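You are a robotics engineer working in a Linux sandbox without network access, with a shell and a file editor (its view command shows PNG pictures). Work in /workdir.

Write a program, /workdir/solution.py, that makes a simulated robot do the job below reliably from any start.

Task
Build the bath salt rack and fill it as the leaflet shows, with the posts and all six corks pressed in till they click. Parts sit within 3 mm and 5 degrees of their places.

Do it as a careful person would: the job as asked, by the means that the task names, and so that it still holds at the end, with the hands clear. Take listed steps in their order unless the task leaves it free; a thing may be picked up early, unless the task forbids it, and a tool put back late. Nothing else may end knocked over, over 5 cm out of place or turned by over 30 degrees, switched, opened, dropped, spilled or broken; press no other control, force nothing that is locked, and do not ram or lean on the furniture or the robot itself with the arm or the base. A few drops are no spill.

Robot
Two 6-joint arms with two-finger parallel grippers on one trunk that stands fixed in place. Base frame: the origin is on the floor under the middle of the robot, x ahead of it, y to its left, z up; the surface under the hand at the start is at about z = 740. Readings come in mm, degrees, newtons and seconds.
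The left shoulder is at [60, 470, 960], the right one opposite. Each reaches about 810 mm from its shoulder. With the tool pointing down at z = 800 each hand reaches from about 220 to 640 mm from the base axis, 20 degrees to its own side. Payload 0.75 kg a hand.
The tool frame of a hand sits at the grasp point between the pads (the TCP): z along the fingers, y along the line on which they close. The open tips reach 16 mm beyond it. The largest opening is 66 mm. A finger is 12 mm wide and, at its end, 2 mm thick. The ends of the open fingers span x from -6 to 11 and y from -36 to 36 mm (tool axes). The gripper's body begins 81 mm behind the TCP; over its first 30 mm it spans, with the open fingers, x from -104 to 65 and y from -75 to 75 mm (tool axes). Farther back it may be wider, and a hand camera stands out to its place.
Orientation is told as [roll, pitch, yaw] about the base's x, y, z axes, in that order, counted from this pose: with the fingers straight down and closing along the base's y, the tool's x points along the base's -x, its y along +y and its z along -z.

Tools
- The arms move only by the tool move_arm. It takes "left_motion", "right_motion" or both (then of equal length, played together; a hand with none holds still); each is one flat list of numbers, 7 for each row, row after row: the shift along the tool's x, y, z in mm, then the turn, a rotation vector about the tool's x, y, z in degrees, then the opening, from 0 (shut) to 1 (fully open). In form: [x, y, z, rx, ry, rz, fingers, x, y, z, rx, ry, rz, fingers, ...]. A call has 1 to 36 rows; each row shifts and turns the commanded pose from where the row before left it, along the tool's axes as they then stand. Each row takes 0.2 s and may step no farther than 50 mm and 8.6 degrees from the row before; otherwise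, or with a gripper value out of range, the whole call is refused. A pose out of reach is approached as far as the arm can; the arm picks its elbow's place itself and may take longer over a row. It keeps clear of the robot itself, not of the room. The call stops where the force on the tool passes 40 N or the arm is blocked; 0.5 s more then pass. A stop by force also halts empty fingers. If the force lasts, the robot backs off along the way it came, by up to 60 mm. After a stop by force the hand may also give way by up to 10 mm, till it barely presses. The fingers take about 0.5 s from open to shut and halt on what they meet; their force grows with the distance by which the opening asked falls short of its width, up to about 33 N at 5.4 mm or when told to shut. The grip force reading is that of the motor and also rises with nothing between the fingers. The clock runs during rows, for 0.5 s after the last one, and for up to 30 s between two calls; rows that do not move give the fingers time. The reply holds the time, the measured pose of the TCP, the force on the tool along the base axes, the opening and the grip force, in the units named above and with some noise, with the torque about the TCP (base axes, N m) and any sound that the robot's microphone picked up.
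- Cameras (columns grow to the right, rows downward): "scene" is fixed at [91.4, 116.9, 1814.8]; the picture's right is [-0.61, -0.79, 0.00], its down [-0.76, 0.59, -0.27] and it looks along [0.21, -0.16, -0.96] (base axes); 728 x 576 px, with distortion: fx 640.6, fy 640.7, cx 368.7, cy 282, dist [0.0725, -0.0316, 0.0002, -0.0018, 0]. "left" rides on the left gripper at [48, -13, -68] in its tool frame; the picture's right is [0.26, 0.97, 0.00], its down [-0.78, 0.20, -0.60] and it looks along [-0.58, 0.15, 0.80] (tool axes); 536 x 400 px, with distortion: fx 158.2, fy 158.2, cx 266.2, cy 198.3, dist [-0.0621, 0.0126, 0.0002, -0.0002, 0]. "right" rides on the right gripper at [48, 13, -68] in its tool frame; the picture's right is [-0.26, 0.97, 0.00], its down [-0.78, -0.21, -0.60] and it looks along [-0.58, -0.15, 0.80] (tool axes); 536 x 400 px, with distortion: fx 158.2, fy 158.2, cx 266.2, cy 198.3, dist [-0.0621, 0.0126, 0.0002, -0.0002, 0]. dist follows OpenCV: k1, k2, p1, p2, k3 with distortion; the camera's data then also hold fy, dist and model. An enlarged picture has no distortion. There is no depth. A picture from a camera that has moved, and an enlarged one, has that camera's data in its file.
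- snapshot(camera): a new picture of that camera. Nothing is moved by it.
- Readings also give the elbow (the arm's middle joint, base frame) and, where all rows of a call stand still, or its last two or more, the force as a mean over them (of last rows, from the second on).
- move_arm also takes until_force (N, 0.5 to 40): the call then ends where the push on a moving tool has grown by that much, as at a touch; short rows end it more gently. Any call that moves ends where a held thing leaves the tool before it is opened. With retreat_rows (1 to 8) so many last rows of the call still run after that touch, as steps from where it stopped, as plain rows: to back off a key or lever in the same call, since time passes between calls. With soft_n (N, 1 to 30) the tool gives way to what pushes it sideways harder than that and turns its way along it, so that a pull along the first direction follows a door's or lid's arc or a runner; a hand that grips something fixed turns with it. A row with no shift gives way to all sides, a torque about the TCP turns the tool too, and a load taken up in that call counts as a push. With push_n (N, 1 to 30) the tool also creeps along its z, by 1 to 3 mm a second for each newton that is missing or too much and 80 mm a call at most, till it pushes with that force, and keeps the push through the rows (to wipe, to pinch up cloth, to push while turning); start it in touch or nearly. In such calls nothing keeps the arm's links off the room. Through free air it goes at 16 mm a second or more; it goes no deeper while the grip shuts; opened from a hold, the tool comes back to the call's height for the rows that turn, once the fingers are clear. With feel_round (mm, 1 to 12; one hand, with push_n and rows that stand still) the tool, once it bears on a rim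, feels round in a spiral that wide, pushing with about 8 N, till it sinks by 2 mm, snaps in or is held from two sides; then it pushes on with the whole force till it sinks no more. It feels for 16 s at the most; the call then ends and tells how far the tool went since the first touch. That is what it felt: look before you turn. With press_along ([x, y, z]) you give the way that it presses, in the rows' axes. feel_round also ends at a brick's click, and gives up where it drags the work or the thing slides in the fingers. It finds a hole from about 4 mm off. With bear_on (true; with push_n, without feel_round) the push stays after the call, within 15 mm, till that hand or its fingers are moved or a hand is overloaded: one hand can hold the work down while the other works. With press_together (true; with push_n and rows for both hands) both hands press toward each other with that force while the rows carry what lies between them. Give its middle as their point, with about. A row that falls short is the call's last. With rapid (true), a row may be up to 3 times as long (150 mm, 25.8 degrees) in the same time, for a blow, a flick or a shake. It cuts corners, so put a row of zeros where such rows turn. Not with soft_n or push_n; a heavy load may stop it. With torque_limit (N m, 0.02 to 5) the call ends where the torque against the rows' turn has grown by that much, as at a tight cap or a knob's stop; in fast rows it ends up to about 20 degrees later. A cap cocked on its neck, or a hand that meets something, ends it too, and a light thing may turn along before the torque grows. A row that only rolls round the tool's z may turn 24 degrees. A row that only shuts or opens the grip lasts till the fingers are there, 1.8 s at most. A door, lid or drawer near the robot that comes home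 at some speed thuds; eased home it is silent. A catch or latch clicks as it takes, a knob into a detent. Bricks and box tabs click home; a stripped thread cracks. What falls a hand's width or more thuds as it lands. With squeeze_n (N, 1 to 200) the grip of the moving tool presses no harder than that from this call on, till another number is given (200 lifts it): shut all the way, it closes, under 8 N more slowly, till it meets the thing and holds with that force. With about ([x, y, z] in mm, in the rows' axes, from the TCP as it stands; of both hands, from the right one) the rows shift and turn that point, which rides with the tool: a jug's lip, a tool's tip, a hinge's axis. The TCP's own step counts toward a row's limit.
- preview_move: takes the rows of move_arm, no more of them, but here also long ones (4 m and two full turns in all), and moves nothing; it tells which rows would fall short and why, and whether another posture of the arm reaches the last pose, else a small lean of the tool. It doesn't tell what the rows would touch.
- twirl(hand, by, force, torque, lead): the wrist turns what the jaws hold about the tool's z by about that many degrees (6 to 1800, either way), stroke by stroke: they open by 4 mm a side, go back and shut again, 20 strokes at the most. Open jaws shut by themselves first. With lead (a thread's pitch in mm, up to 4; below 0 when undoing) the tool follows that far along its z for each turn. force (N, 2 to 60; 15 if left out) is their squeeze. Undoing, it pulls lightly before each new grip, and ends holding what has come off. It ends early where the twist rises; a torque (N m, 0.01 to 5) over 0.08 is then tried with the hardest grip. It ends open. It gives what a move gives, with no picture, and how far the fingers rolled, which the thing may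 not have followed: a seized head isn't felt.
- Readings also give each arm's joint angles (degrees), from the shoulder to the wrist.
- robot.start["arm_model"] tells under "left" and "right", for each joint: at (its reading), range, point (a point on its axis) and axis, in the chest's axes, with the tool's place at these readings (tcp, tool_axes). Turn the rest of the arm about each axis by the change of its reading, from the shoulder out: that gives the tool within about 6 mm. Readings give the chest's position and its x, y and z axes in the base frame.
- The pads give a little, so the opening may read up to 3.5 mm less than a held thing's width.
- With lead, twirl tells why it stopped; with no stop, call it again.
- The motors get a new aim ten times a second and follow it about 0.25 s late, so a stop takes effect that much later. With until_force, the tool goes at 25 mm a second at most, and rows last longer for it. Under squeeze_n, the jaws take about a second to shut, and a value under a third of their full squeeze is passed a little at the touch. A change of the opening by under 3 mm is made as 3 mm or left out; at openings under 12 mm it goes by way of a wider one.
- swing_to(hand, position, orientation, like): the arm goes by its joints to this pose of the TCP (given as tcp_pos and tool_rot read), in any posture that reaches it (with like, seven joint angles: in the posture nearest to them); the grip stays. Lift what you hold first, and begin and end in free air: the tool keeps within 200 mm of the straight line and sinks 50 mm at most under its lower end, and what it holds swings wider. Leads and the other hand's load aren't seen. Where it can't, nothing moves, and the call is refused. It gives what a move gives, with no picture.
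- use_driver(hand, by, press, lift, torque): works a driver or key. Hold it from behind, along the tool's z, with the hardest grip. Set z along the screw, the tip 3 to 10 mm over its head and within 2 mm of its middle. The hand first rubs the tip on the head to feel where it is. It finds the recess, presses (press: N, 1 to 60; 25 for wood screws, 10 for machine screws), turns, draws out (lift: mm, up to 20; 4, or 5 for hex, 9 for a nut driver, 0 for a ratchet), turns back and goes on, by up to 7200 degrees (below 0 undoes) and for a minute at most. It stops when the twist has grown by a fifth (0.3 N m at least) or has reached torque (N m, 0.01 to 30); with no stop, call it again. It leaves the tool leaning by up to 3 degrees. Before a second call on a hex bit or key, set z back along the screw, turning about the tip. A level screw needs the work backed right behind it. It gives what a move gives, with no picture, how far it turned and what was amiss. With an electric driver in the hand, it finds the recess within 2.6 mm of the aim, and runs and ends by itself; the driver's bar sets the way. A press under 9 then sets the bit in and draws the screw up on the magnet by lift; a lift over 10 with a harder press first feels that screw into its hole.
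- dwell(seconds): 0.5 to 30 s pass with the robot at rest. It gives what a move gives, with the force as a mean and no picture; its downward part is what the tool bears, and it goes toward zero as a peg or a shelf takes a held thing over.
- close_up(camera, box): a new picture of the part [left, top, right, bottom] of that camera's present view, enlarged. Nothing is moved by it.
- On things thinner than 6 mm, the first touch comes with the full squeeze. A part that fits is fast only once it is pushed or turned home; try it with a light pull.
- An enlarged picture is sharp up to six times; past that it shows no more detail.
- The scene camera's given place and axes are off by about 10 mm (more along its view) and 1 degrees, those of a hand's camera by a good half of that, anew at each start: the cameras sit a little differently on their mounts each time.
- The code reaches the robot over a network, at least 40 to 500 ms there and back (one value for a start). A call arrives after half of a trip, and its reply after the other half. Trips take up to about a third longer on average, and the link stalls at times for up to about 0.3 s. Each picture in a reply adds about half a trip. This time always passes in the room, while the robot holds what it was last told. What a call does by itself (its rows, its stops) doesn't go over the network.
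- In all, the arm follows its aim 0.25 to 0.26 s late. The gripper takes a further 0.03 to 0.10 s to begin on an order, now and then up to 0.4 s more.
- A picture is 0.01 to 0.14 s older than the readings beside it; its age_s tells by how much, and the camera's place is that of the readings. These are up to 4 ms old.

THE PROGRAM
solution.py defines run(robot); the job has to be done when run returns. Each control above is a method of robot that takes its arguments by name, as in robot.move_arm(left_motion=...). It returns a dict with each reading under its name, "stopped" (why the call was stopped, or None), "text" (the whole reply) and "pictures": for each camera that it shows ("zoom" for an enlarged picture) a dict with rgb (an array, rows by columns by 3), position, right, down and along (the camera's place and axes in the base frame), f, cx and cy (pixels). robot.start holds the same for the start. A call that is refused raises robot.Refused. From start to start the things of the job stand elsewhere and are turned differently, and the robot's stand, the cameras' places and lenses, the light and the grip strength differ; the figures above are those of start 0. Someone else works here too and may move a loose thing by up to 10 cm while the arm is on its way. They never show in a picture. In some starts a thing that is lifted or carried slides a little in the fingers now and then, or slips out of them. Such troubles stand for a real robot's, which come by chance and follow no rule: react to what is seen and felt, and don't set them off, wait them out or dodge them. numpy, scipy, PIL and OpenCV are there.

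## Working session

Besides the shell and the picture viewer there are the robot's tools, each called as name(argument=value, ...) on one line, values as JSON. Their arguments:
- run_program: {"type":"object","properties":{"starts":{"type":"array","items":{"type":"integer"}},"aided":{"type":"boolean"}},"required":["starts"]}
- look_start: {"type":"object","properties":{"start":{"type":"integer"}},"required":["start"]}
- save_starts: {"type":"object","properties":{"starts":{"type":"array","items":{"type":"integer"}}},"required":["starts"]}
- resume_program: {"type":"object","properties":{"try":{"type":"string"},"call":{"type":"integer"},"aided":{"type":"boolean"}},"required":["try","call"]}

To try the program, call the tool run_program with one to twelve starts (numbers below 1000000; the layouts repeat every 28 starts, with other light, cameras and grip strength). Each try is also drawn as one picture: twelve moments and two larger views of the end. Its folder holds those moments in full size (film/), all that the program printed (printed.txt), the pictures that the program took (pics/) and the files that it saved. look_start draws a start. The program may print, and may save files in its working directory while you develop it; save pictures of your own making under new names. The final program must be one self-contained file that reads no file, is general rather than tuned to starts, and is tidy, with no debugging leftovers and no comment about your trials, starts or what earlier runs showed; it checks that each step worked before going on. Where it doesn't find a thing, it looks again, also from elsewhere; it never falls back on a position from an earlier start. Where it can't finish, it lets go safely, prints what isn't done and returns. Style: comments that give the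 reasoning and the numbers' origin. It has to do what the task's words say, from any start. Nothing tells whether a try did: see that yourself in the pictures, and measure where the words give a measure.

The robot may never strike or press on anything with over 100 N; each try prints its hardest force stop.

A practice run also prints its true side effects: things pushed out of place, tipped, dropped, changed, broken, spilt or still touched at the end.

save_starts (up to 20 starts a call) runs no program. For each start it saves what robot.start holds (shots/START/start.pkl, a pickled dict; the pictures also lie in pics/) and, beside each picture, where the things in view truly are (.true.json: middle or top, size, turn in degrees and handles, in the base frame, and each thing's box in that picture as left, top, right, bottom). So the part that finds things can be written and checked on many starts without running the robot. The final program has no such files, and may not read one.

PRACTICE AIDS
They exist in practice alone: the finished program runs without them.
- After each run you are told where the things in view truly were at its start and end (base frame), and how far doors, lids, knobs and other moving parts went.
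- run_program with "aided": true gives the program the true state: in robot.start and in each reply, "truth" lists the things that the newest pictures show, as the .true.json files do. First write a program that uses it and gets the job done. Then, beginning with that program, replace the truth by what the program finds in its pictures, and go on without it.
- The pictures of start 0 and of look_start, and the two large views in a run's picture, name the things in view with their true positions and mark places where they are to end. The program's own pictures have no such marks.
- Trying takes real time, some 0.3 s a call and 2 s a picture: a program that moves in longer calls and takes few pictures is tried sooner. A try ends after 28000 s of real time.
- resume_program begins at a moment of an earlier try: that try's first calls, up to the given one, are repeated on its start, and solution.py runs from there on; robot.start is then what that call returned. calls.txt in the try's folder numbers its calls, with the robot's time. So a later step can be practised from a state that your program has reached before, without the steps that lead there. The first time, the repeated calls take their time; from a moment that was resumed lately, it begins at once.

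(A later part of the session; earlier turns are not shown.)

```bash
cd /workdir && ls -la . src dev exp runs && wc -l src/*.py
```

```text
.:
total 96
drwxr-xr-x 10 agent agent  4096 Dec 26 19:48 .
drwxr-xr-x 22 root  root   4096 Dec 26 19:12 ..
drwxr-xr-x  2 agent agent  4096 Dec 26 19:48 __pycache__
drwxr-xr-x  2 agent agent  4096 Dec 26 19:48 dev
drwxr-xr-x  2 agent agent  4096 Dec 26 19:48 exp
-rwxr-xr-x  1 agent agent   182 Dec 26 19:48 mk.sh
drwxr-xr-x  2 agent agent  4096 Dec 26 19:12 pics
drwxr-xr-x 12 agent agent  4096 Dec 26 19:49 runs
drwxr-xr-x 30 agent agent  4096 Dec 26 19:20 shots
-rw-r--r--  1 agent agent 47318 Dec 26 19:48 solution.py
drwxr-xr-x  2 agent agent  4096 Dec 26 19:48 src
drwxr-xr-x  3 agent agent  4096 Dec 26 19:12 start0

dev:
total 5828
drwxr-xr-x  2 agent agent    4096 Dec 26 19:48 .
drwxr-xr-x 10 agent agent    4096 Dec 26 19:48 ..
-rw-r--r--  1 agent agent     931 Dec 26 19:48 aid.py
-rw-r--r--  1 agent agent    1300 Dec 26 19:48 debug.py
-rw-r--r--  1 agent agent    1426 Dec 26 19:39 fit0.py
-rw-r--r--  1 agent agent  102964 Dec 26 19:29 left_m.png
-rw-r--r--  1 agent agent    1752 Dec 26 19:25 lib0.py
-rw-r--r--  1 agent agent    1344 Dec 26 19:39 lib1.py
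-rw-r--r--  1 agent agent 2628030 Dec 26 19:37 m0.png
-rw-r--r--  1 agent agent 3061742 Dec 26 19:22 m1.png
-rw-r--r--  1 agent agent     768 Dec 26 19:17 mont.py
-rw-r--r--  1 agent agent     346 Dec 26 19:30 rect.py
-rw-r--r--  1 agent agent  101143 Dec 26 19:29 right_m.png
-rw-r--r--  1 agent agent     716 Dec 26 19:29 t1.py
-rw-r--r--  1 agent agent     832 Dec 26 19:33 t2.py
-rw-r--r--  1 agent agent    4718 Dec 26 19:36 t3.py
-rw-r--r--  1 agent agent    3051 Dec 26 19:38 t4.py
-rw-r--r--  1 agent agent     844 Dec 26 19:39 t5.py
-rw-r--r--  1 agent agent     667 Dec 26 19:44 t6.py

exp:
total 28
drwxr-xr-x  2 agent agent 4096 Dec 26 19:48 .
drwxr-xr-x 10 agent agent 4096 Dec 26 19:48 ..
-rw-r--r--  1 agent agent 1455 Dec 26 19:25 e1.py
-rw-r--r--  1 agent agent  959 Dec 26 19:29 e2.py
-rw-r--r--  1 agent agent 1485 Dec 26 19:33 e3.py
-rw-r--r--  1 agent agent 1457 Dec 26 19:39 e4.py
-rw-r--r--  1 agent agent 3300 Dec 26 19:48 e5.py

runs:
total 48
drwxr-xr-x 12 agent agent 4096 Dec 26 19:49 .
drwxr-xr-x 10 agent agent 4096 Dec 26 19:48 ..
drwxr-xr-x  3 agent agent 4096 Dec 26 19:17 002_start1
drwxr-xr-x  4 agent agent 4096 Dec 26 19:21 004_start23
drwxr-xr-x  4 agent agent 4096 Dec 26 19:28 005_start0
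drwxr-xr-x  4 agent agent 4096 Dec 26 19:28 005_start23
drwxr-xr-x  4 agent agent 4096 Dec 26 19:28 005_start4
drwxr-xr-x  4 agent agent 4096 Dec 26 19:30 006_start4
drwxr-xr-x  4 agent agent 4096 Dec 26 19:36 007_start11
drwxr-xr-x  4 agent agent 4096 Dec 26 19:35 007_start24
drwxr-xr-x  4 agent agent 4096 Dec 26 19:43 008_start23
drwxr-xr-x  5 agent agent 4096 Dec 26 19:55 009_start24

src:
total 60
drwxr-xr-x  2 agent agent  4096 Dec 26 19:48 .
drwxr-xr-x 10 agent agent  4096 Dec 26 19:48 ..
-rw-r--r--  1 agent agent  2448 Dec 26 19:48 10_geom.py
-rw-r--r--  1 agent agent  7973 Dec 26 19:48 20_shapes.py
-rw-r--r--  1 agent agent 11515 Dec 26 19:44 30_vision.py
-rw-r--r--  1 agent agent  2694 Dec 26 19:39 40_kin.py
-rw-r--r--  1 agent agent  3288 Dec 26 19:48 45_gripper.py
-rw-r--r--  1 agent agent  8762 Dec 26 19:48 50_hand.py
-rw-r--r--  1 agent agent  5107 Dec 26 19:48 60_world.py
   90 src/10_geom.py
  171 src/20_shapes.py
  205 src/30_vision.py
   48 src/40_kin.py
   68 src/45_gripper.py
  172 src/50_hand.py
  105 src/60_world.py
  859 total
```

```bash
cd /workdir && cat src/10_geom.py src/20_shapes.py
```

```text
import numpy as np
import cv2
from scipy.spatial import ConvexHull

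# ----------------------------------------------------------------------------------------------
# Geometry.  Poses are 4 x 4 matrices; lengths are in mm, angles in degrees unless said otherwise.
# ----------------------------------------------------------------------------------------------
X, Y, Z = np.eye(3)
FINGERS_DOWN = np.diag([-1.0, 1.0, -1.0])       # the tool's axes at roll = pitch = yaw = 0


def norm(v):
    return float(np.linalg.norm(v))


def unit(v):
    return np.asarray(v, float) / np.maximum(np.linalg.norm(v, axis=-1, keepdims=True), 1e-9)


def wrap(angle, period=360.0):
    return (angle + period / 2) % period - period / 2


def turn(vector):
    """Rotation matrix of a rotation vector in degrees."""
    return cv2.Rodrigues(np.radians(np.asarray(vector, float)))[0]


def turn_of(R):
    """Rotation vector, in degrees, of a rotation matrix."""
    return np.degrees(cv2.Rodrigues(np.ascontiguousarray(R[:3, :3]))[0].ravel())


def turn_between(a, b):
    """The least rotation that takes direction a to direction b."""
    axis = np.cross(a, b)
    return turn(unit(axis) * np.degrees(np.arctan2(norm(axis), np.dot(a, b))))


def angle_between(a, b):
    return float(np.degrees(np.arctan2(norm(np.cross(a, b)), np.dot(a, b))))


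def heading(v):
    return float(np.degrees(np.arctan2(v[1], v[0])))


def toward(azimuth):
    return np.array([np.cos(np.radians(azimuth)), np.sin(np.radians(azimuth)), 0.0])


def pose(p=(0, 0, 0), R=None):
    T = np.eye(4)
    T[:3, 3] = p
    if R is not None:
        T[:3, :3] = R
    return T


def inverse(T):
    return pose(-T[:3, :3].T @ T[:3, 3], T[:3, :3].T)


def apply(T, points):
    return np.asarray(points, float) @ T[:3, :3].T + T[:3, 3]


def shifted(T, by):
    return pose(by) @ T


def turned_about(R, point):
    return pose(point - R @ point, R)


def nudged(T, step):
    """T shifted by step[:3] and turned about its own origin by step[3:], both in the outer frame."""
    return pose(T[:3, 3] + step[:3], turn(step[3:]) @ T[:3, :3])


def difference(A, B):
    """The step that nudges B onto A."""
    return np.r_[A[:3, 3] - B[:3, 3], turn_of(A[:3, :3] @ B[:3, :3].T)]


def tool_pose(p, azimuth, tilt):
    """The tool at p with its jaws level, its fingers leaning by tilt from straight down toward azimuth."""
    return pose(p, turn(azimuth * Z) @ turn(-tilt * Y) @ FINGERS_DOWN)


# ----------------------------------------------------------------------------------------------
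# The things.  Sizes are those of the kit, measured in enlarged pictures.  Flat things have their
# origin under their middle and their y along their length; round ones have it at their lower end.
# ----------------------------------------------------------------------------------------------
TABLE_Z = 740.0
FOOT_SIZE = (76.0, 262.0, 19.5)
RAIL_SIZE = (42.0, 262.0, 10.0)
POST_Y = (120.0, -120.0)
TUBE_Y = (90.0, 54.0, 18.0, -18.0, -54.0, -90.0)     # left to right, seen from the label (at -x)
COLOURS = ('red', 'orange', 'yellow', 'green', 'blue', 'purple')    # the leaflet's order of them
TUBE_HOLE_R, PEG_HOLE_R, CORK_HOLE_R = 12.75, 4.45, 9.55
POST_R, PEG_R, POST_LOW, POST_HIGH, POST_LENGTH = 8.0, 4.0, 11.0, 66.0, 84.0
TUBE_R, TUBE_LENGTH = 12.0, 110.0
CORK_R, PLUG_R, PLUG_LENGTH, CORK_LENGTH = 13.0, 9.2, 11.0, 24.0
PLATE = 7.0                                     # thickness of both boards
CORK_STRIP_TOP, TUBE_STRIP_TOP, RAIL_REST = 21.0, 33.0, 19.3
CORK_HOLES = [(x, y) for x in (-70.0, -10.0) for y in (100.0, 40.0, -20.0)]
POST_HOLES = [(-70.0, -90.0), (-10.0, -90.0)]
RAIL_ON_BOARD = (67.0, 0.0, RAIL_REST)
TUBE_HOLES = [(x, y) for x in (-45.0, 45.0) for y in (80.0, 0.0, -80.0)]
ON_TABLE = ('foot', 'cork board', 'tube board')
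SPACING = 3.0                                   # between the points at which edges are looked for


class Shape:
    """A thing's solids (for hiding and collisions) and its edges (for finding it in pictures)."""

    def __init__(self):
        self.boxes, self.drums = [], []
        self.fixed = np.zeros((0, 4, 3))        # per edge point: place, tangent, both faces' normals
        self.height = 0.0

    def _edge(self, points, tangents, first, second):
        rows = np.stack(np.broadcast_arrays(points, tangents, first, second), axis=1)
        self.fixed = np.concatenate([self.fixed, rows])

    def line(self, a, b, first, second):
        a, b = np.asarray(a, float), np.asarray(b, float)
        n = max(2, int(norm(b - a) / SPACING))
        self._edge(a + (np.arange(n)[:, None] + 0.5) / n * (b - a), unit(b - a), first, second)
        return self

    def circle(self, x, y, z, radius, cap, wall=1.0):
        """The edge between a face with normal cap * z and a wall that faces out (1) or in (-1)."""
        a = np.linspace(0, 2 * np.pi, int(max(16, 3 * radius)), endpoint=False)
        out = np.c_[np.cos(a), np.sin(a), 0 * a]
        self._edge((x, y, z) + radius * out, np.cross(Z, out), cap * Z, wall * out)
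        return self

    def box(self, x, y, z, size, edges=True):
        half = np.array(size) / 2
        middle = np.array([x, y, z + half[2]])
        self.boxes.append((middle, half))
        self.height = max(self.height, z + size[2])
        for i in range(3 * edges):
            along, a, b = np.roll(np.eye(3), -i, axis=0)
            for first in (a, -a):
                for second in (b, -b):
                    corner = middle + half * (first + second)
                    self.line(corner - half * along, corner + half * along, first, second)
        return self

    def drum(self, low, high, radius, low_radius=None, caps=(-1, 1)):
        low_radius = low_radius or radius
        self.drums.append((low, high, low_radius, radius))
        self.height = max(self.height, high)
        for cap in caps:
            self.circle(0, 0, high if cap > 0 else low, radius if cap > 0 else low_radius, cap)
        return self

    def edges(self, eye):
        """The edge points that face the eye: place, tangent, the way out, and whether an outline."""
        place, tangent, first, second = self.fixed.transpose(1, 0, 2)
        facing = [np.sum((eye - place) * n, axis=1) > 0 for n in (first, second)]
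        keep = facing[0] | facing[1]
        parts = [(place[keep], tangent[keep], (first + second)[keep], (facing[0] ^ facing[1])[keep])]
        away = norm(eye[:2])
        for low, high, low_radius, radius in self.drums:
            if away > 1.05 * max(radius, low_radius):
                n = max(4, int((high - low) / 2))
                s = (np.arange(n)[:, None] + 0.5) / n
                for side in (1, -1):
                    out = toward(heading(eye) + side * np.degrees(np.arccos(radius / away)))
                    a, b = low * Z + low_radius * out, high * Z + radius * out
                    parts.append((a + s * (b - a), 0 * s + unit(b - a), 0 * s + out, np.ones(n, bool)))
        return [np.concatenate(column) for column in zip(*parts)]

    def hit(self, eye, rays, grow=0.0):
        """For each ray eye + t * ray, the t at which it first meets a solid, or infinity."""
        first = np.full(len(rays), np.inf)
        rays = np.where(np.abs(rays) < 1e-9, 1e-9, rays)
        spans = []
        for middle, half in self.boxes:
            a, b = (middle - half - grow - eye) / rays, (middle + half + grow - eye) / rays
            spans.append((np.minimum(a, b).max(axis=1), np.maximum(a, b).min(axis=1)))
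        for low, high, low_radius, radius in self.drums:
            flat = np.sum(rays[:, :2] ** 2, axis=1)
            near = -(rays[:, :2] @ eye[:2]) / flat
            room = near ** 2 - (eye[:2] @ eye[:2] - ((radius + low_radius) / 2 + grow) ** 2) / flat
            half = np.where(room > 0, np.sqrt(np.abs(room)), -1.0)
            a, b = (low - grow - eye[2]) / rays[:, 2], (high + grow - eye[2]) / rays[:, 2]
            spans.append((np.maximum(near - half, np.minimum(a, b)), np.minimum(near + half, np.maximum(a, b))))
        for enter, leave in spans:
            first = np.where((enter < leave) & (enter > 0), np.minimum(first, enter), first)
        return first

    def distance(self, points):
        """How far each point lies outside the solids (negative inside)."""
        gaps = [np.abs(points - middle) - half for middle, half in self.boxes]
        for low, high, _, radius in self.drums:
            gaps.append(np.c_[np.hypot(points[:, 0], points[:, 1]) - radius,
                              np.abs(points[:, 2] - (low + high) / 2) - (high - low) / 2])
        return np.min([np.linalg.norm(np.maximum(g, 0), axis=1) + np.minimum(g.max(axis=1), 0)
                       for g in gaps], axis=0)


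def holed_bar(size):
    shape = Shape().box(0, 0, 0, size)
    for y in TUBE_Y + POST_Y:
        shape.circle(0, y, size[2], TUBE_HOLE_R if y in TUBE_Y else PEG_HOLE_R, 1, -1)
    return shape


def cork_board():
    shape = Shape().box(0, 0, 0, (200, 266, PLATE))
    for x, _ in POST_HOLES:
        shape.box(x, 5, PLATE, (36, 234, CORK_STRIP_TOP - PLATE))
    for x, y in CORK_HOLES:
        shape.circle(x, y, CORK_STRIP_TOP, CORK_HOLE_R, 1, -1)
    for y in (72, -72):
        shape.box(RAIL_ON_BOARD[0], y, PLATE, (54, 10, RAIL_REST - PLATE), edges=False)
    return shape


def tube_board():
    shape = Shape().box(0, 0, 0, (200, 262, PLATE))
    for x in (-45, 45):
        shape.box(x, 0, PLATE, (44, 220, TUBE_STRIP_TOP - PLATE))
    return shape


SHAPES = {
    'foot': holed_bar(FOOT_SIZE),
    'rail': holed_bar(RAIL_SIZE),
    'cork board': cork_board(),
    'tube board': tube_board(),
    'post': Shape().drum(0, POST_LOW, PEG_R, caps=(-1,)).drum(POST_LOW, POST_HIGH, POST_R)
                   .drum(POST_HIGH, POST_LENGTH, PEG_R, caps=()),
    'tube': Shape().drum(0, TUBE_LENGTH, TUBE_R),
    'cork': Shape().drum(0, PLUG_LENGTH, PLUG_R, 8.5, caps=(-1,)).drum(PLUG_LENGTH, CORK_LENGTH, CORK_R),
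}


class Thing:
    def __init__(self, kind, T, on=None, name=None, shape=None):
        self.kind, self.name, self.T = kind, name or kind, T
        self.on = on                            # the big thing that it sits on, if any
        self.shape = shape or SHAPES[kind]

    def at(self, x, y, z):
        return apply(self.T, (x, y, z))

    @property
    def axis(self):
        return self.T[:3, 2]

    @property
    def middle(self):
        return self.at(0, 0, self.shape.height / 2)
```

```bash
cd /workdir && cat src/30_vision.py src/40_kin.py src/45_gripper.py
```

```text
# ----------------------------------------------------------------------------------------------
# Seeing.  A thing is found by laying its edges on those of a picture.
# ----------------------------------------------------------------------------------------------
class Picture:
    def __init__(self, data):
        self.rgb = np.asarray(data['rgb'], np.float32)
        self.size = np.array(self.rgb.shape[1::-1])
        self.focal = np.array([data['f'], data.get('fy', data['f'])])
        self.centre = np.array([data['cx'], data['cy']])
        self.dist = np.asarray(data.get('dist', np.zeros(5)), float)
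        axes = np.linalg.svd(np.c_[data['right'], data['down'], data['along']])
        self.T = pose(data['position'], axes[0] @ axes[2])      # corrected by whoever knows better
        self.blind = np.zeros(self.rgb.shape[:2], np.float32)   # 1 where the fingers are
        self.smooth = cv2.GaussianBlur(self.rgb, (0, 0), 0.9)
        # Green over red tells the red table from all else, in light and in shadow alike.
        self.pale = np.log((self.smooth[..., 1] + 12) / (self.smooth[..., 0] + 12))
        layers = np.dstack([self.smooth, self.pale])
        self.slopes = [cv2.Sobel(layers, -1, dx, 1 - dx, ksize=3) / 8 for dx in (1, 0)]
        self.light = cv2.GaussianBlur(self.rgb.mean(axis=2), (0, 0), 3.0) + 25

    @property
    def eye(self):
        return self.T[:3, 3]

    def project(self, points):
        """Pixels of points; far outside the picture for those that lie behind or beside the lens."""
        p = (np.asarray(points, float) - self.eye) @ self.T[:3, :3]
        x, y = np.moveaxis(p[..., :2] / np.maximum(p[..., 2:], 1e-3), -1, 0)
        k1, k2, p1, p2, k3 = self.dist
        r2 = np.minimum(x * x + y * y, 1.5 * np.sum((self.size / 2 / self.focal) ** 2))
        radial = 1 + r2 * (k1 + r2 * (k2 + r2 * k3))
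        bent = np.stack([x * radial + 2 * p1 * x * y + p2 * (r2 + 2 * x * x),
                         y * radial + 2 * p2 * x * y + p1 * (r2 + 2 * y * y)], axis=-1)
        return np.where(p[..., 2:] > 5, np.clip(bent * self.focal + self.centre, -9e3, 9e3), -9e3)

    def rays(self, pixels):
        K = np.array([[self.focal[0], 0, self.centre[0]], [0, self.focal[1], self.centre[1]], [0, 0, 1]])
        flat = cv2.undistortPoints(np.asarray(pixels, float).reshape(-1, 1, 2), K, self.dist)[:, 0]
        return np.c_[flat, np.ones(len(flat))] @ self.T[:3, :3].T

    @staticmethod
    def sample(layer, pixels, outside=0.0):
        grid = np.asarray(pixels, np.float32)
        flat = grid if grid.ndim == 3 else grid.reshape(-1, 1, 2)
        out = cv2.remap(layer, flat, None, cv2.INTER_LINEAR, borderValue=(outside,) * 4)
        return out.reshape(grid.shape[:-1] + layer.shape[2:])

    def shows(self, pixels, margin=3):
        inside = np.all((pixels > margin) & (pixels < self.size - 1 - margin), axis=-1)
        return inside & (self.sample(self.blind, pixels) < 0.5)


def first_hit(things, eye, rays, grow=0.0):
    first = np.full(len(rays), np.inf)
    for thing in things:
        first = np.minimum(first, thing.shape.hit(apply(inverse(thing.T), eye), rays @ thing.T[:3, :3], grow))
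    return first


class Edges:
    """The edge points of some things that a picture should show, and what it shows around them."""

    def __init__(self, picture, things, others):
        self.picture, parts, eye = picture, [], picture.eye
        for thing in things:
            place, tangent, out, outline = thing.shape.edges(apply(inverse(thing.T), eye))
            R = thing.T[:3, :3].T
            parts.append((apply(thing.T, place), tangent @ R, out @ R, outline,
                          (place[:, 2] < 0.1) & (thing.kind in ON_TABLE)))
        place, tangent, out, outline, low = [np.concatenate(column) for column in zip(*parts)]
        pixels = picture.project(place)
        keep = picture.shows(pixels) if len(place) else np.zeros(0, bool)
        rays = place[keep] - eye
        keep[keep] = (first_hit(things, eye, rays, -0.3) > 0.995) & (first_hit(others, eye, rays, 0.5) > 0.98)
        self.place, self.pixels, self.count = place[keep], pixels[keep], int(keep.sum())
        along = picture.project(self.place + 0.1 * tangent[keep]) - self.pixels
        # Points that crowd together in the picture tell no more than one in every three pixels.
        self.weight = np.minimum(1, np.linalg.norm(along, axis=1) * 10 * SPACING / 3)
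        # An edge that lies on the table is lost in its own shadow: good to search by, but not to measure.
        self.weight *= np.where(low[keep], 0.15, 1.0)
        self.normal = unit(along) @ np.array([[0.0, 1], [-1, 0]])
        outward = picture.project(self.place + 0.1 * out[keep]) - self.pixels
        self.normal *= np.where(np.sum(outward * self.normal, axis=1) < 0, -1, 1)[:, None]
        beyond = self.place + 1.5 * unit(out[keep]) - eye
        self.on_table = outline[keep] & np.isinf(first_hit(list(things) + list(others), eye, beyond))

    def jacobian(self, pivot):
        """Pixels across each edge per mm of shift and per degree of turn about the pivot."""
        shift = np.stack([np.sum((self.picture.project(self.place + 0.1 * axis) - self.pixels) * self.normal, axis=1)
                          for axis in np.eye(3)], axis=1) * 10
        return np.c_[shift, np.radians(np.cross(self.place - pivot, shift))]

    def profiles(self, offsets):
        """At these offsets across each edge: the slope along it, and how much of an edge it is (0..1)."""
        picture = self.picture
        grid = self.pixels[:, None] + offsets[None, :, None] * self.normal[:, None]
        gx, gy = [picture.sample(layer, grid) for layer in picture.slopes]
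        nx, ny = self.normal[:, 0, None, None], self.normal[:, 1, None, None]
        across, along = gx * nx + gy * ny, gy * nx - gx * ny
        slope = np.linalg.norm(across[..., :3], axis=-1)
        clean = np.maximum(slope - 1.5 * np.linalg.norm(along[..., :3], axis=-1), 0)
        contrast = clean / picture.sample(picture.light, grid, 255.0)
        reddening = np.maximum(-across[..., 3] - 1.5 * np.abs(along[..., 3]), 0)
        # Half marks go to a slope of 4 % of the brightness a pixel, about four times the grain.
        strength = contrast ** 2 / (contrast ** 2 + 0.04 ** 2)
        to_red = reddening ** 2 / (reddening ** 2 + 0.06 ** 2)
        strength = np.where(self.on_table[:, None], 0.5 * strength + 0.5 * to_red, strength)
        seen = picture.shows(grid, 1)
        return slope * seen, strength * seen

    def nearest(self, reach):
        """Offset and strength of the best edge within reach of each point."""
        offsets = np.arange(-reach - 0.5, reach + 0.6, 0.5)
        slope, strength = self.profiles(offsets)
        before, here, after = slope[:, :-2], slope[:, 1:-1], slope[:, 2:]
        strength = np.where((here > before) & (here >= after), strength[:, 1:-1], 0)
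        best = np.argmax(strength * np.exp(-(offsets[1:-1] / reach) ** 2), axis=1)
        a, b, c, strength = [v[np.arange(self.count), best] for v in (before, here, after, strength)]
        return offsets[best + 1] + 0.25 * np.clip((c - a) / np.maximum(2 * b - a - c, 1e-6), -1, 1), strength


class Fit:
    """Moves things as one rigid body until their edges lie on those of the pictures.

    spread: the doubt about their pose, as a 6 x 6 matrix whose columns are one-sigma steps about the pivot.
    The things get their new poses; move is the rigid motion that they made, match the share of
    their edges that was found, and doubt what is left of the spread, as a covariance.
    """
    random = np.random.default_rng(0)

    def __init__(self, pictures, things, others, pivot, spread, search=True):
        self.pictures, self.things, self.others = pictures, things, others
        self.pivot, self.spread = np.asarray(pivot, float), spread
        self.began = [thing.T for thing in things]
        self.state = np.zeros(spread.shape[1])
        self.move, self.match, self.count = np.eye(4), 0.0, 0
        self.doubt = spread @ spread.T
        scatter = np.eye(len(self.state))
        for _ in range(4 * search):
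            scatter = self._search(scatter)
            if scatter is None:
                break
        for reach in (3.0, 2.5, 2.0, 1.5, 1.5):
            self._polish(reach)

    def _set(self, state):
        self.state = state
        self.move = nudged(pose(self.pivot), self.spread @ state) @ pose(-self.pivot)
        for thing, T in zip(self.things, self.began):
            thing.T = self.move @ T

    def _edges(self):
        views = [e for e in (Edges(p, self.things, self.others) for p in self.pictures) if e.count]
        if sum(e.count for e in views) < 10:
            return [], None, None
        pivot = apply(self.move, self.pivot)
        return (views, np.concatenate([e.jacobian(pivot) for e in views]) @ self.spread,
                np.concatenate([e.weight for e in views]))

    def _search(self, scatter):
        """Tries many poses at once on the edge profiles and narrows down round the best of them."""
        views, J, weight = self._edges()
        if not views:
            return None
        sway = np.sqrt(np.mean(np.sum((J @ scatter) ** 2, axis=1)))
        if sway < 1.0:
            return None
        reach = int(min(80, 3 * sway + 4))
        profile = np.concatenate([e.profiles(np.arange(-reach, reach + 1.0))[1] for e in views])
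        some = self.random.choice(len(J), min(len(J), 300), replace=False, p=weight / weight.sum())
        J, profile, mean = J[some], profile[some].astype(np.float32), np.zeros(len(self.state))
        for _ in range(2):
            # The profiles are widened to the gaps between the trials, so that none falls through.
            width = max(1.0, 0.25 * np.sqrt(np.mean(np.sum((J @ scatter) ** 2, axis=1))))
            wide = cv2.dilate(profile, np.ones((1, 2 * int(width / 2) + 1), np.uint8))
            wide = np.pad(cv2.GaussianBlur(wide, (2 * int(2 * width) + 1, 1), 0.7 * width), ((0, 0), (1, 1)))
            trials = mean + self.random.standard_normal((3000, len(mean))) @ scatter.T
            column = np.clip(np.rint(trials @ J.T).astype(int) + reach + 1, 0, 2 * reach + 2)
            score = wide[np.arange(len(J)), column].mean(axis=1)
            score -= 0.004 * np.sum((self.state + trials) ** 2, axis=1)
            best = trials[np.argsort(-score)[:30]]
            mean = best[:6].mean(axis=0)
            scatter = np.linalg.cholesky((best - mean).T @ (best - mean) / len(best) + 0.03 * scatter @ scatter.T)
        self._set(self.state + mean)
        return scatter

    def _polish(self, reach):
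        views, J, weight = self._edges()
        if not views:
            self.match = self.count = 0
            return
        offset, strength = [np.concatenate(v) for v in zip(*[e.nearest(reach) for e in views])]
        step = np.zeros(len(self.state))
        for _ in range(4):
            miss = offset - J @ step
            # Neighbours share their errors, so each point counts as if it were off by a whole pixel.
            w = weight * strength / (1 + (miss / (0.4 * reach)) ** 2) ** 2
            H = J.T @ (J * w[:, None]) + np.eye(len(step))
            step = np.linalg.solve(H, J.T @ (w * offset) - self.state)
        self._set(self.state + step)
        self.count = float(weight.sum())
        self.match = float(np.sum(weight * (strength > 0.25) * (np.abs(miss) < 1.0)) / self.count)
        self.doubt = self.spread @ np.linalg.inv(H) @ self.spread.T


# ----------------------------------------------------------------------------------------------
# The arms: waist, shoulder and elbow, then a wrist whose three axes meet in one point.
# ----------------------------------------------------------------------------------------------
class Linkage:
    """Kinematics of an arm.  Both arms' angles count the same way here: right-handed about +z or +y."""
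    CRANK = np.degrees(np.arctan2(60, 300))     # the elbow sits 60 mm ahead of the upper arm's 300 mm line

    def __init__(self, model, chest):
        points = np.array(model['point'])
        self.shoulder = points[1] + chest
        self.upper, self.fore = norm(points[3] - points[1]), norm(points[5] - points[3])
        self.hand = norm(np.array(model['tcp']) - points[5])
        self.limits = np.delete(np.array(model['range']), 2, axis=0)    # the third joint is a dummy

    def frames(self, q):
        """The tool's pose, and a point and an axis for each joint."""
        waist = turn(q[0] * Z)
        elbow = self.shoulder + waist @ turn((q[1] + self.CRANK) * Y) @ Z * self.upper
        fore = waist @ turn((q[1] + q[2]) * Y)
        wrist = elbow + fore[:, 2] * self.fore
        rolled = fore @ turn(q[3] * Z)
        R = rolled @ turn(q[4] * Y) @ turn(q[5] * Z)
        return (pose(wrist + R[:, 2] * self.hand, R), np.array([self.shoulder] * 2 + [elbow] + [wrist] * 3),
                np.array([Z, waist[:, 1], waist[:, 1], fore[:, 2], rolled[:, 1], R[:, 2]]))

    def forward(self, q):
        return self.frames(q)[0]

    def jacobian(self, q, point=None):
        """Motion of the point (mm) and turn of the tool (radians) for each radian of each joint."""
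        T, points, axes = self.frames(q)
        return np.r_[np.cross(axes, (T[:3, 3] if point is None else point) - points).T, axes.T]

    def stretch(self, T):
        return norm(T[:3, 3] - T[:3, 2] * self.hand - self.shoulder)

    def angles(self, T):
        """The joint angles for a tool pose, elbow up; beyond its reach the arm just points there."""
        wrist = T[:3, 3] - T[:3, 2] * self.hand - self.shoulder
        d = min(norm(wrist), self.upper + self.fore - 0.1)
        rise = np.degrees(np.arccos((self.upper ** 2 + d ** 2 - self.fore ** 2) / (2 * self.upper * d)))
        drop = np.degrees(np.arccos((self.fore ** 2 + d ** 2 - self.upper ** 2) / (2 * self.fore * d)))
        lean = angle_between(Z, wrist)
        M = (turn(heading(wrist) * Z) @ turn((lean + drop) * Y)).T @ T[:3, :3]
        return np.array([heading(wrist), lean - rise - self.CRANK, rise + drop + self.CRANK,
                         heading(M[:, 2]), angle_between(Z, M[:, 2]), heading((-M[2, 0], M[2, 1]))])


# The gripper in its tool frame.  The fingers were triangulated in the hand cameras' pictures; y counts
# from a finger's pad.  The other parts are boxes (x, y, z ranges) round what the scene camera shows.
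FULL_OPENING = 66.0
TIP_Z, TIP_X = 16.3, (-2.2, 7.6)
PAD_X = sum(TIP_X) / 2
FINGER_PARTS = [
    [(x, y, TIP_Z) for x in TIP_X for y in (0, 2.1)] + [(x, y, -40) for x in (-23, 19) for y in (5, 26.5)],
    [(x, y, z) for x, z in ((19, -40), (26, -47), (26, -57), (17, -81), (-23, -40), (-27, -54), (-22, -81))
     for y in (6, 27)]]
FINGER_EDGES = [((TIP_X[1], 0, TIP_Z), (TIP_X[0], 0, TIP_Z)), ((TIP_X[0], 0, TIP_Z), (-23.5, 6, -42.7)),
                ((TIP_X[1], 2.1, TIP_Z), (18.2, 24.6, -35.7))]
BODY_PARTS = [((-38, 30), (-75, 75), (-112, -81)),       # the fingers' slide
              ((-32, 32), (-32, 32), (-230, -112)),      # motor and wrist
              ((-106, -32), (-25, 25), (-160, -102))]    # the bracket opposite the camera
CAMERA_BOX = ((42, 68), (-12, 12), (-90, -62))           # y from the camera's own place


def finger_points(points, width, side):
    points = np.array(points, float)
    points[..., 1] = side * (points[..., 1] + width / 2)
    return points


def finger_outline(width):
    """The fingers' edges that stand out against the background, as a thing that can be fitted."""
    shape = Shape()
    for side in (1, -1):
        for a, b in finger_points(FINGER_EDGES, width, side):
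            shape.line(a, b, X - Z, X - Z)
    return Thing('fingers', np.eye(4), shape=shape)


def finger_mask(picture, tool, width, margin):
    """1 for the pixels whose rays meet a finger that is grown by the margin."""
    step = 4
    columns, rows = [np.arange(step / 2 - 0.5, n, step) for n in picture.size]
    rays = picture.rays(np.stack(np.meshgrid(columns, rows), axis=-1)) @ tool[:3, :3]
    eye, mask = apply(inverse(tool), picture.eye), np.zeros(len(rays), bool)
    for side in (1, -1):
        for part in FINGER_PARTS:
            planes = ConvexHull(finger_points(part, width, side)).equations
            closing = rays @ planes[:, :3].T
            t = (margin - planes[:, 3] - planes[:, :3] @ eye) / np.where(closing == 0, 1e-9, closing)
            enter, leave = np.where(closing < 0, t, 0).max(axis=1), np.where(closing >= 0, t, np.inf).min(axis=1)
            mask |= np.maximum(enter, 0) < leave
    return cv2.resize(mask.reshape(len(rows), -1).astype(np.float32), tuple(picture.size))


def lattice(ranges, step):
    """Points on the faces of a box."""
    grid = np.stack(np.meshgrid(*[np.linspace(a, b, int(np.ceil((b - a) / step)) + 1) for a, b in ranges]), -1)
    grid = grid.reshape(-1, 3)
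    return grid[np.any((grid == grid.min(axis=0)) | (grid == grid.max(axis=0)), axis=1)]


def finger_cloud():
    """Points on the outside of a finger, closer together toward its tip."""
    points = []
    for z in (TIP_Z, 13, 9, 5, 0, -6, -13, -21, -30, -40):
        s = (TIP_Z - z) / (TIP_Z + 40)
        low, high = np.array([TIP_X[0], 0]) + s * np.array([-21, 5]), np.array([TIP_X[1], 2.1]) + s * np.array([11.5, 24.4])
        points += [(x, y, z) for x in np.linspace(low[0], high[0], 3) for y in (low[1], high[1])]
    return np.r_[points, lattice(((-27, 26), (6, 27), (-81, -50)), 18)]


FINGER_CLOUD = finger_cloud()
```

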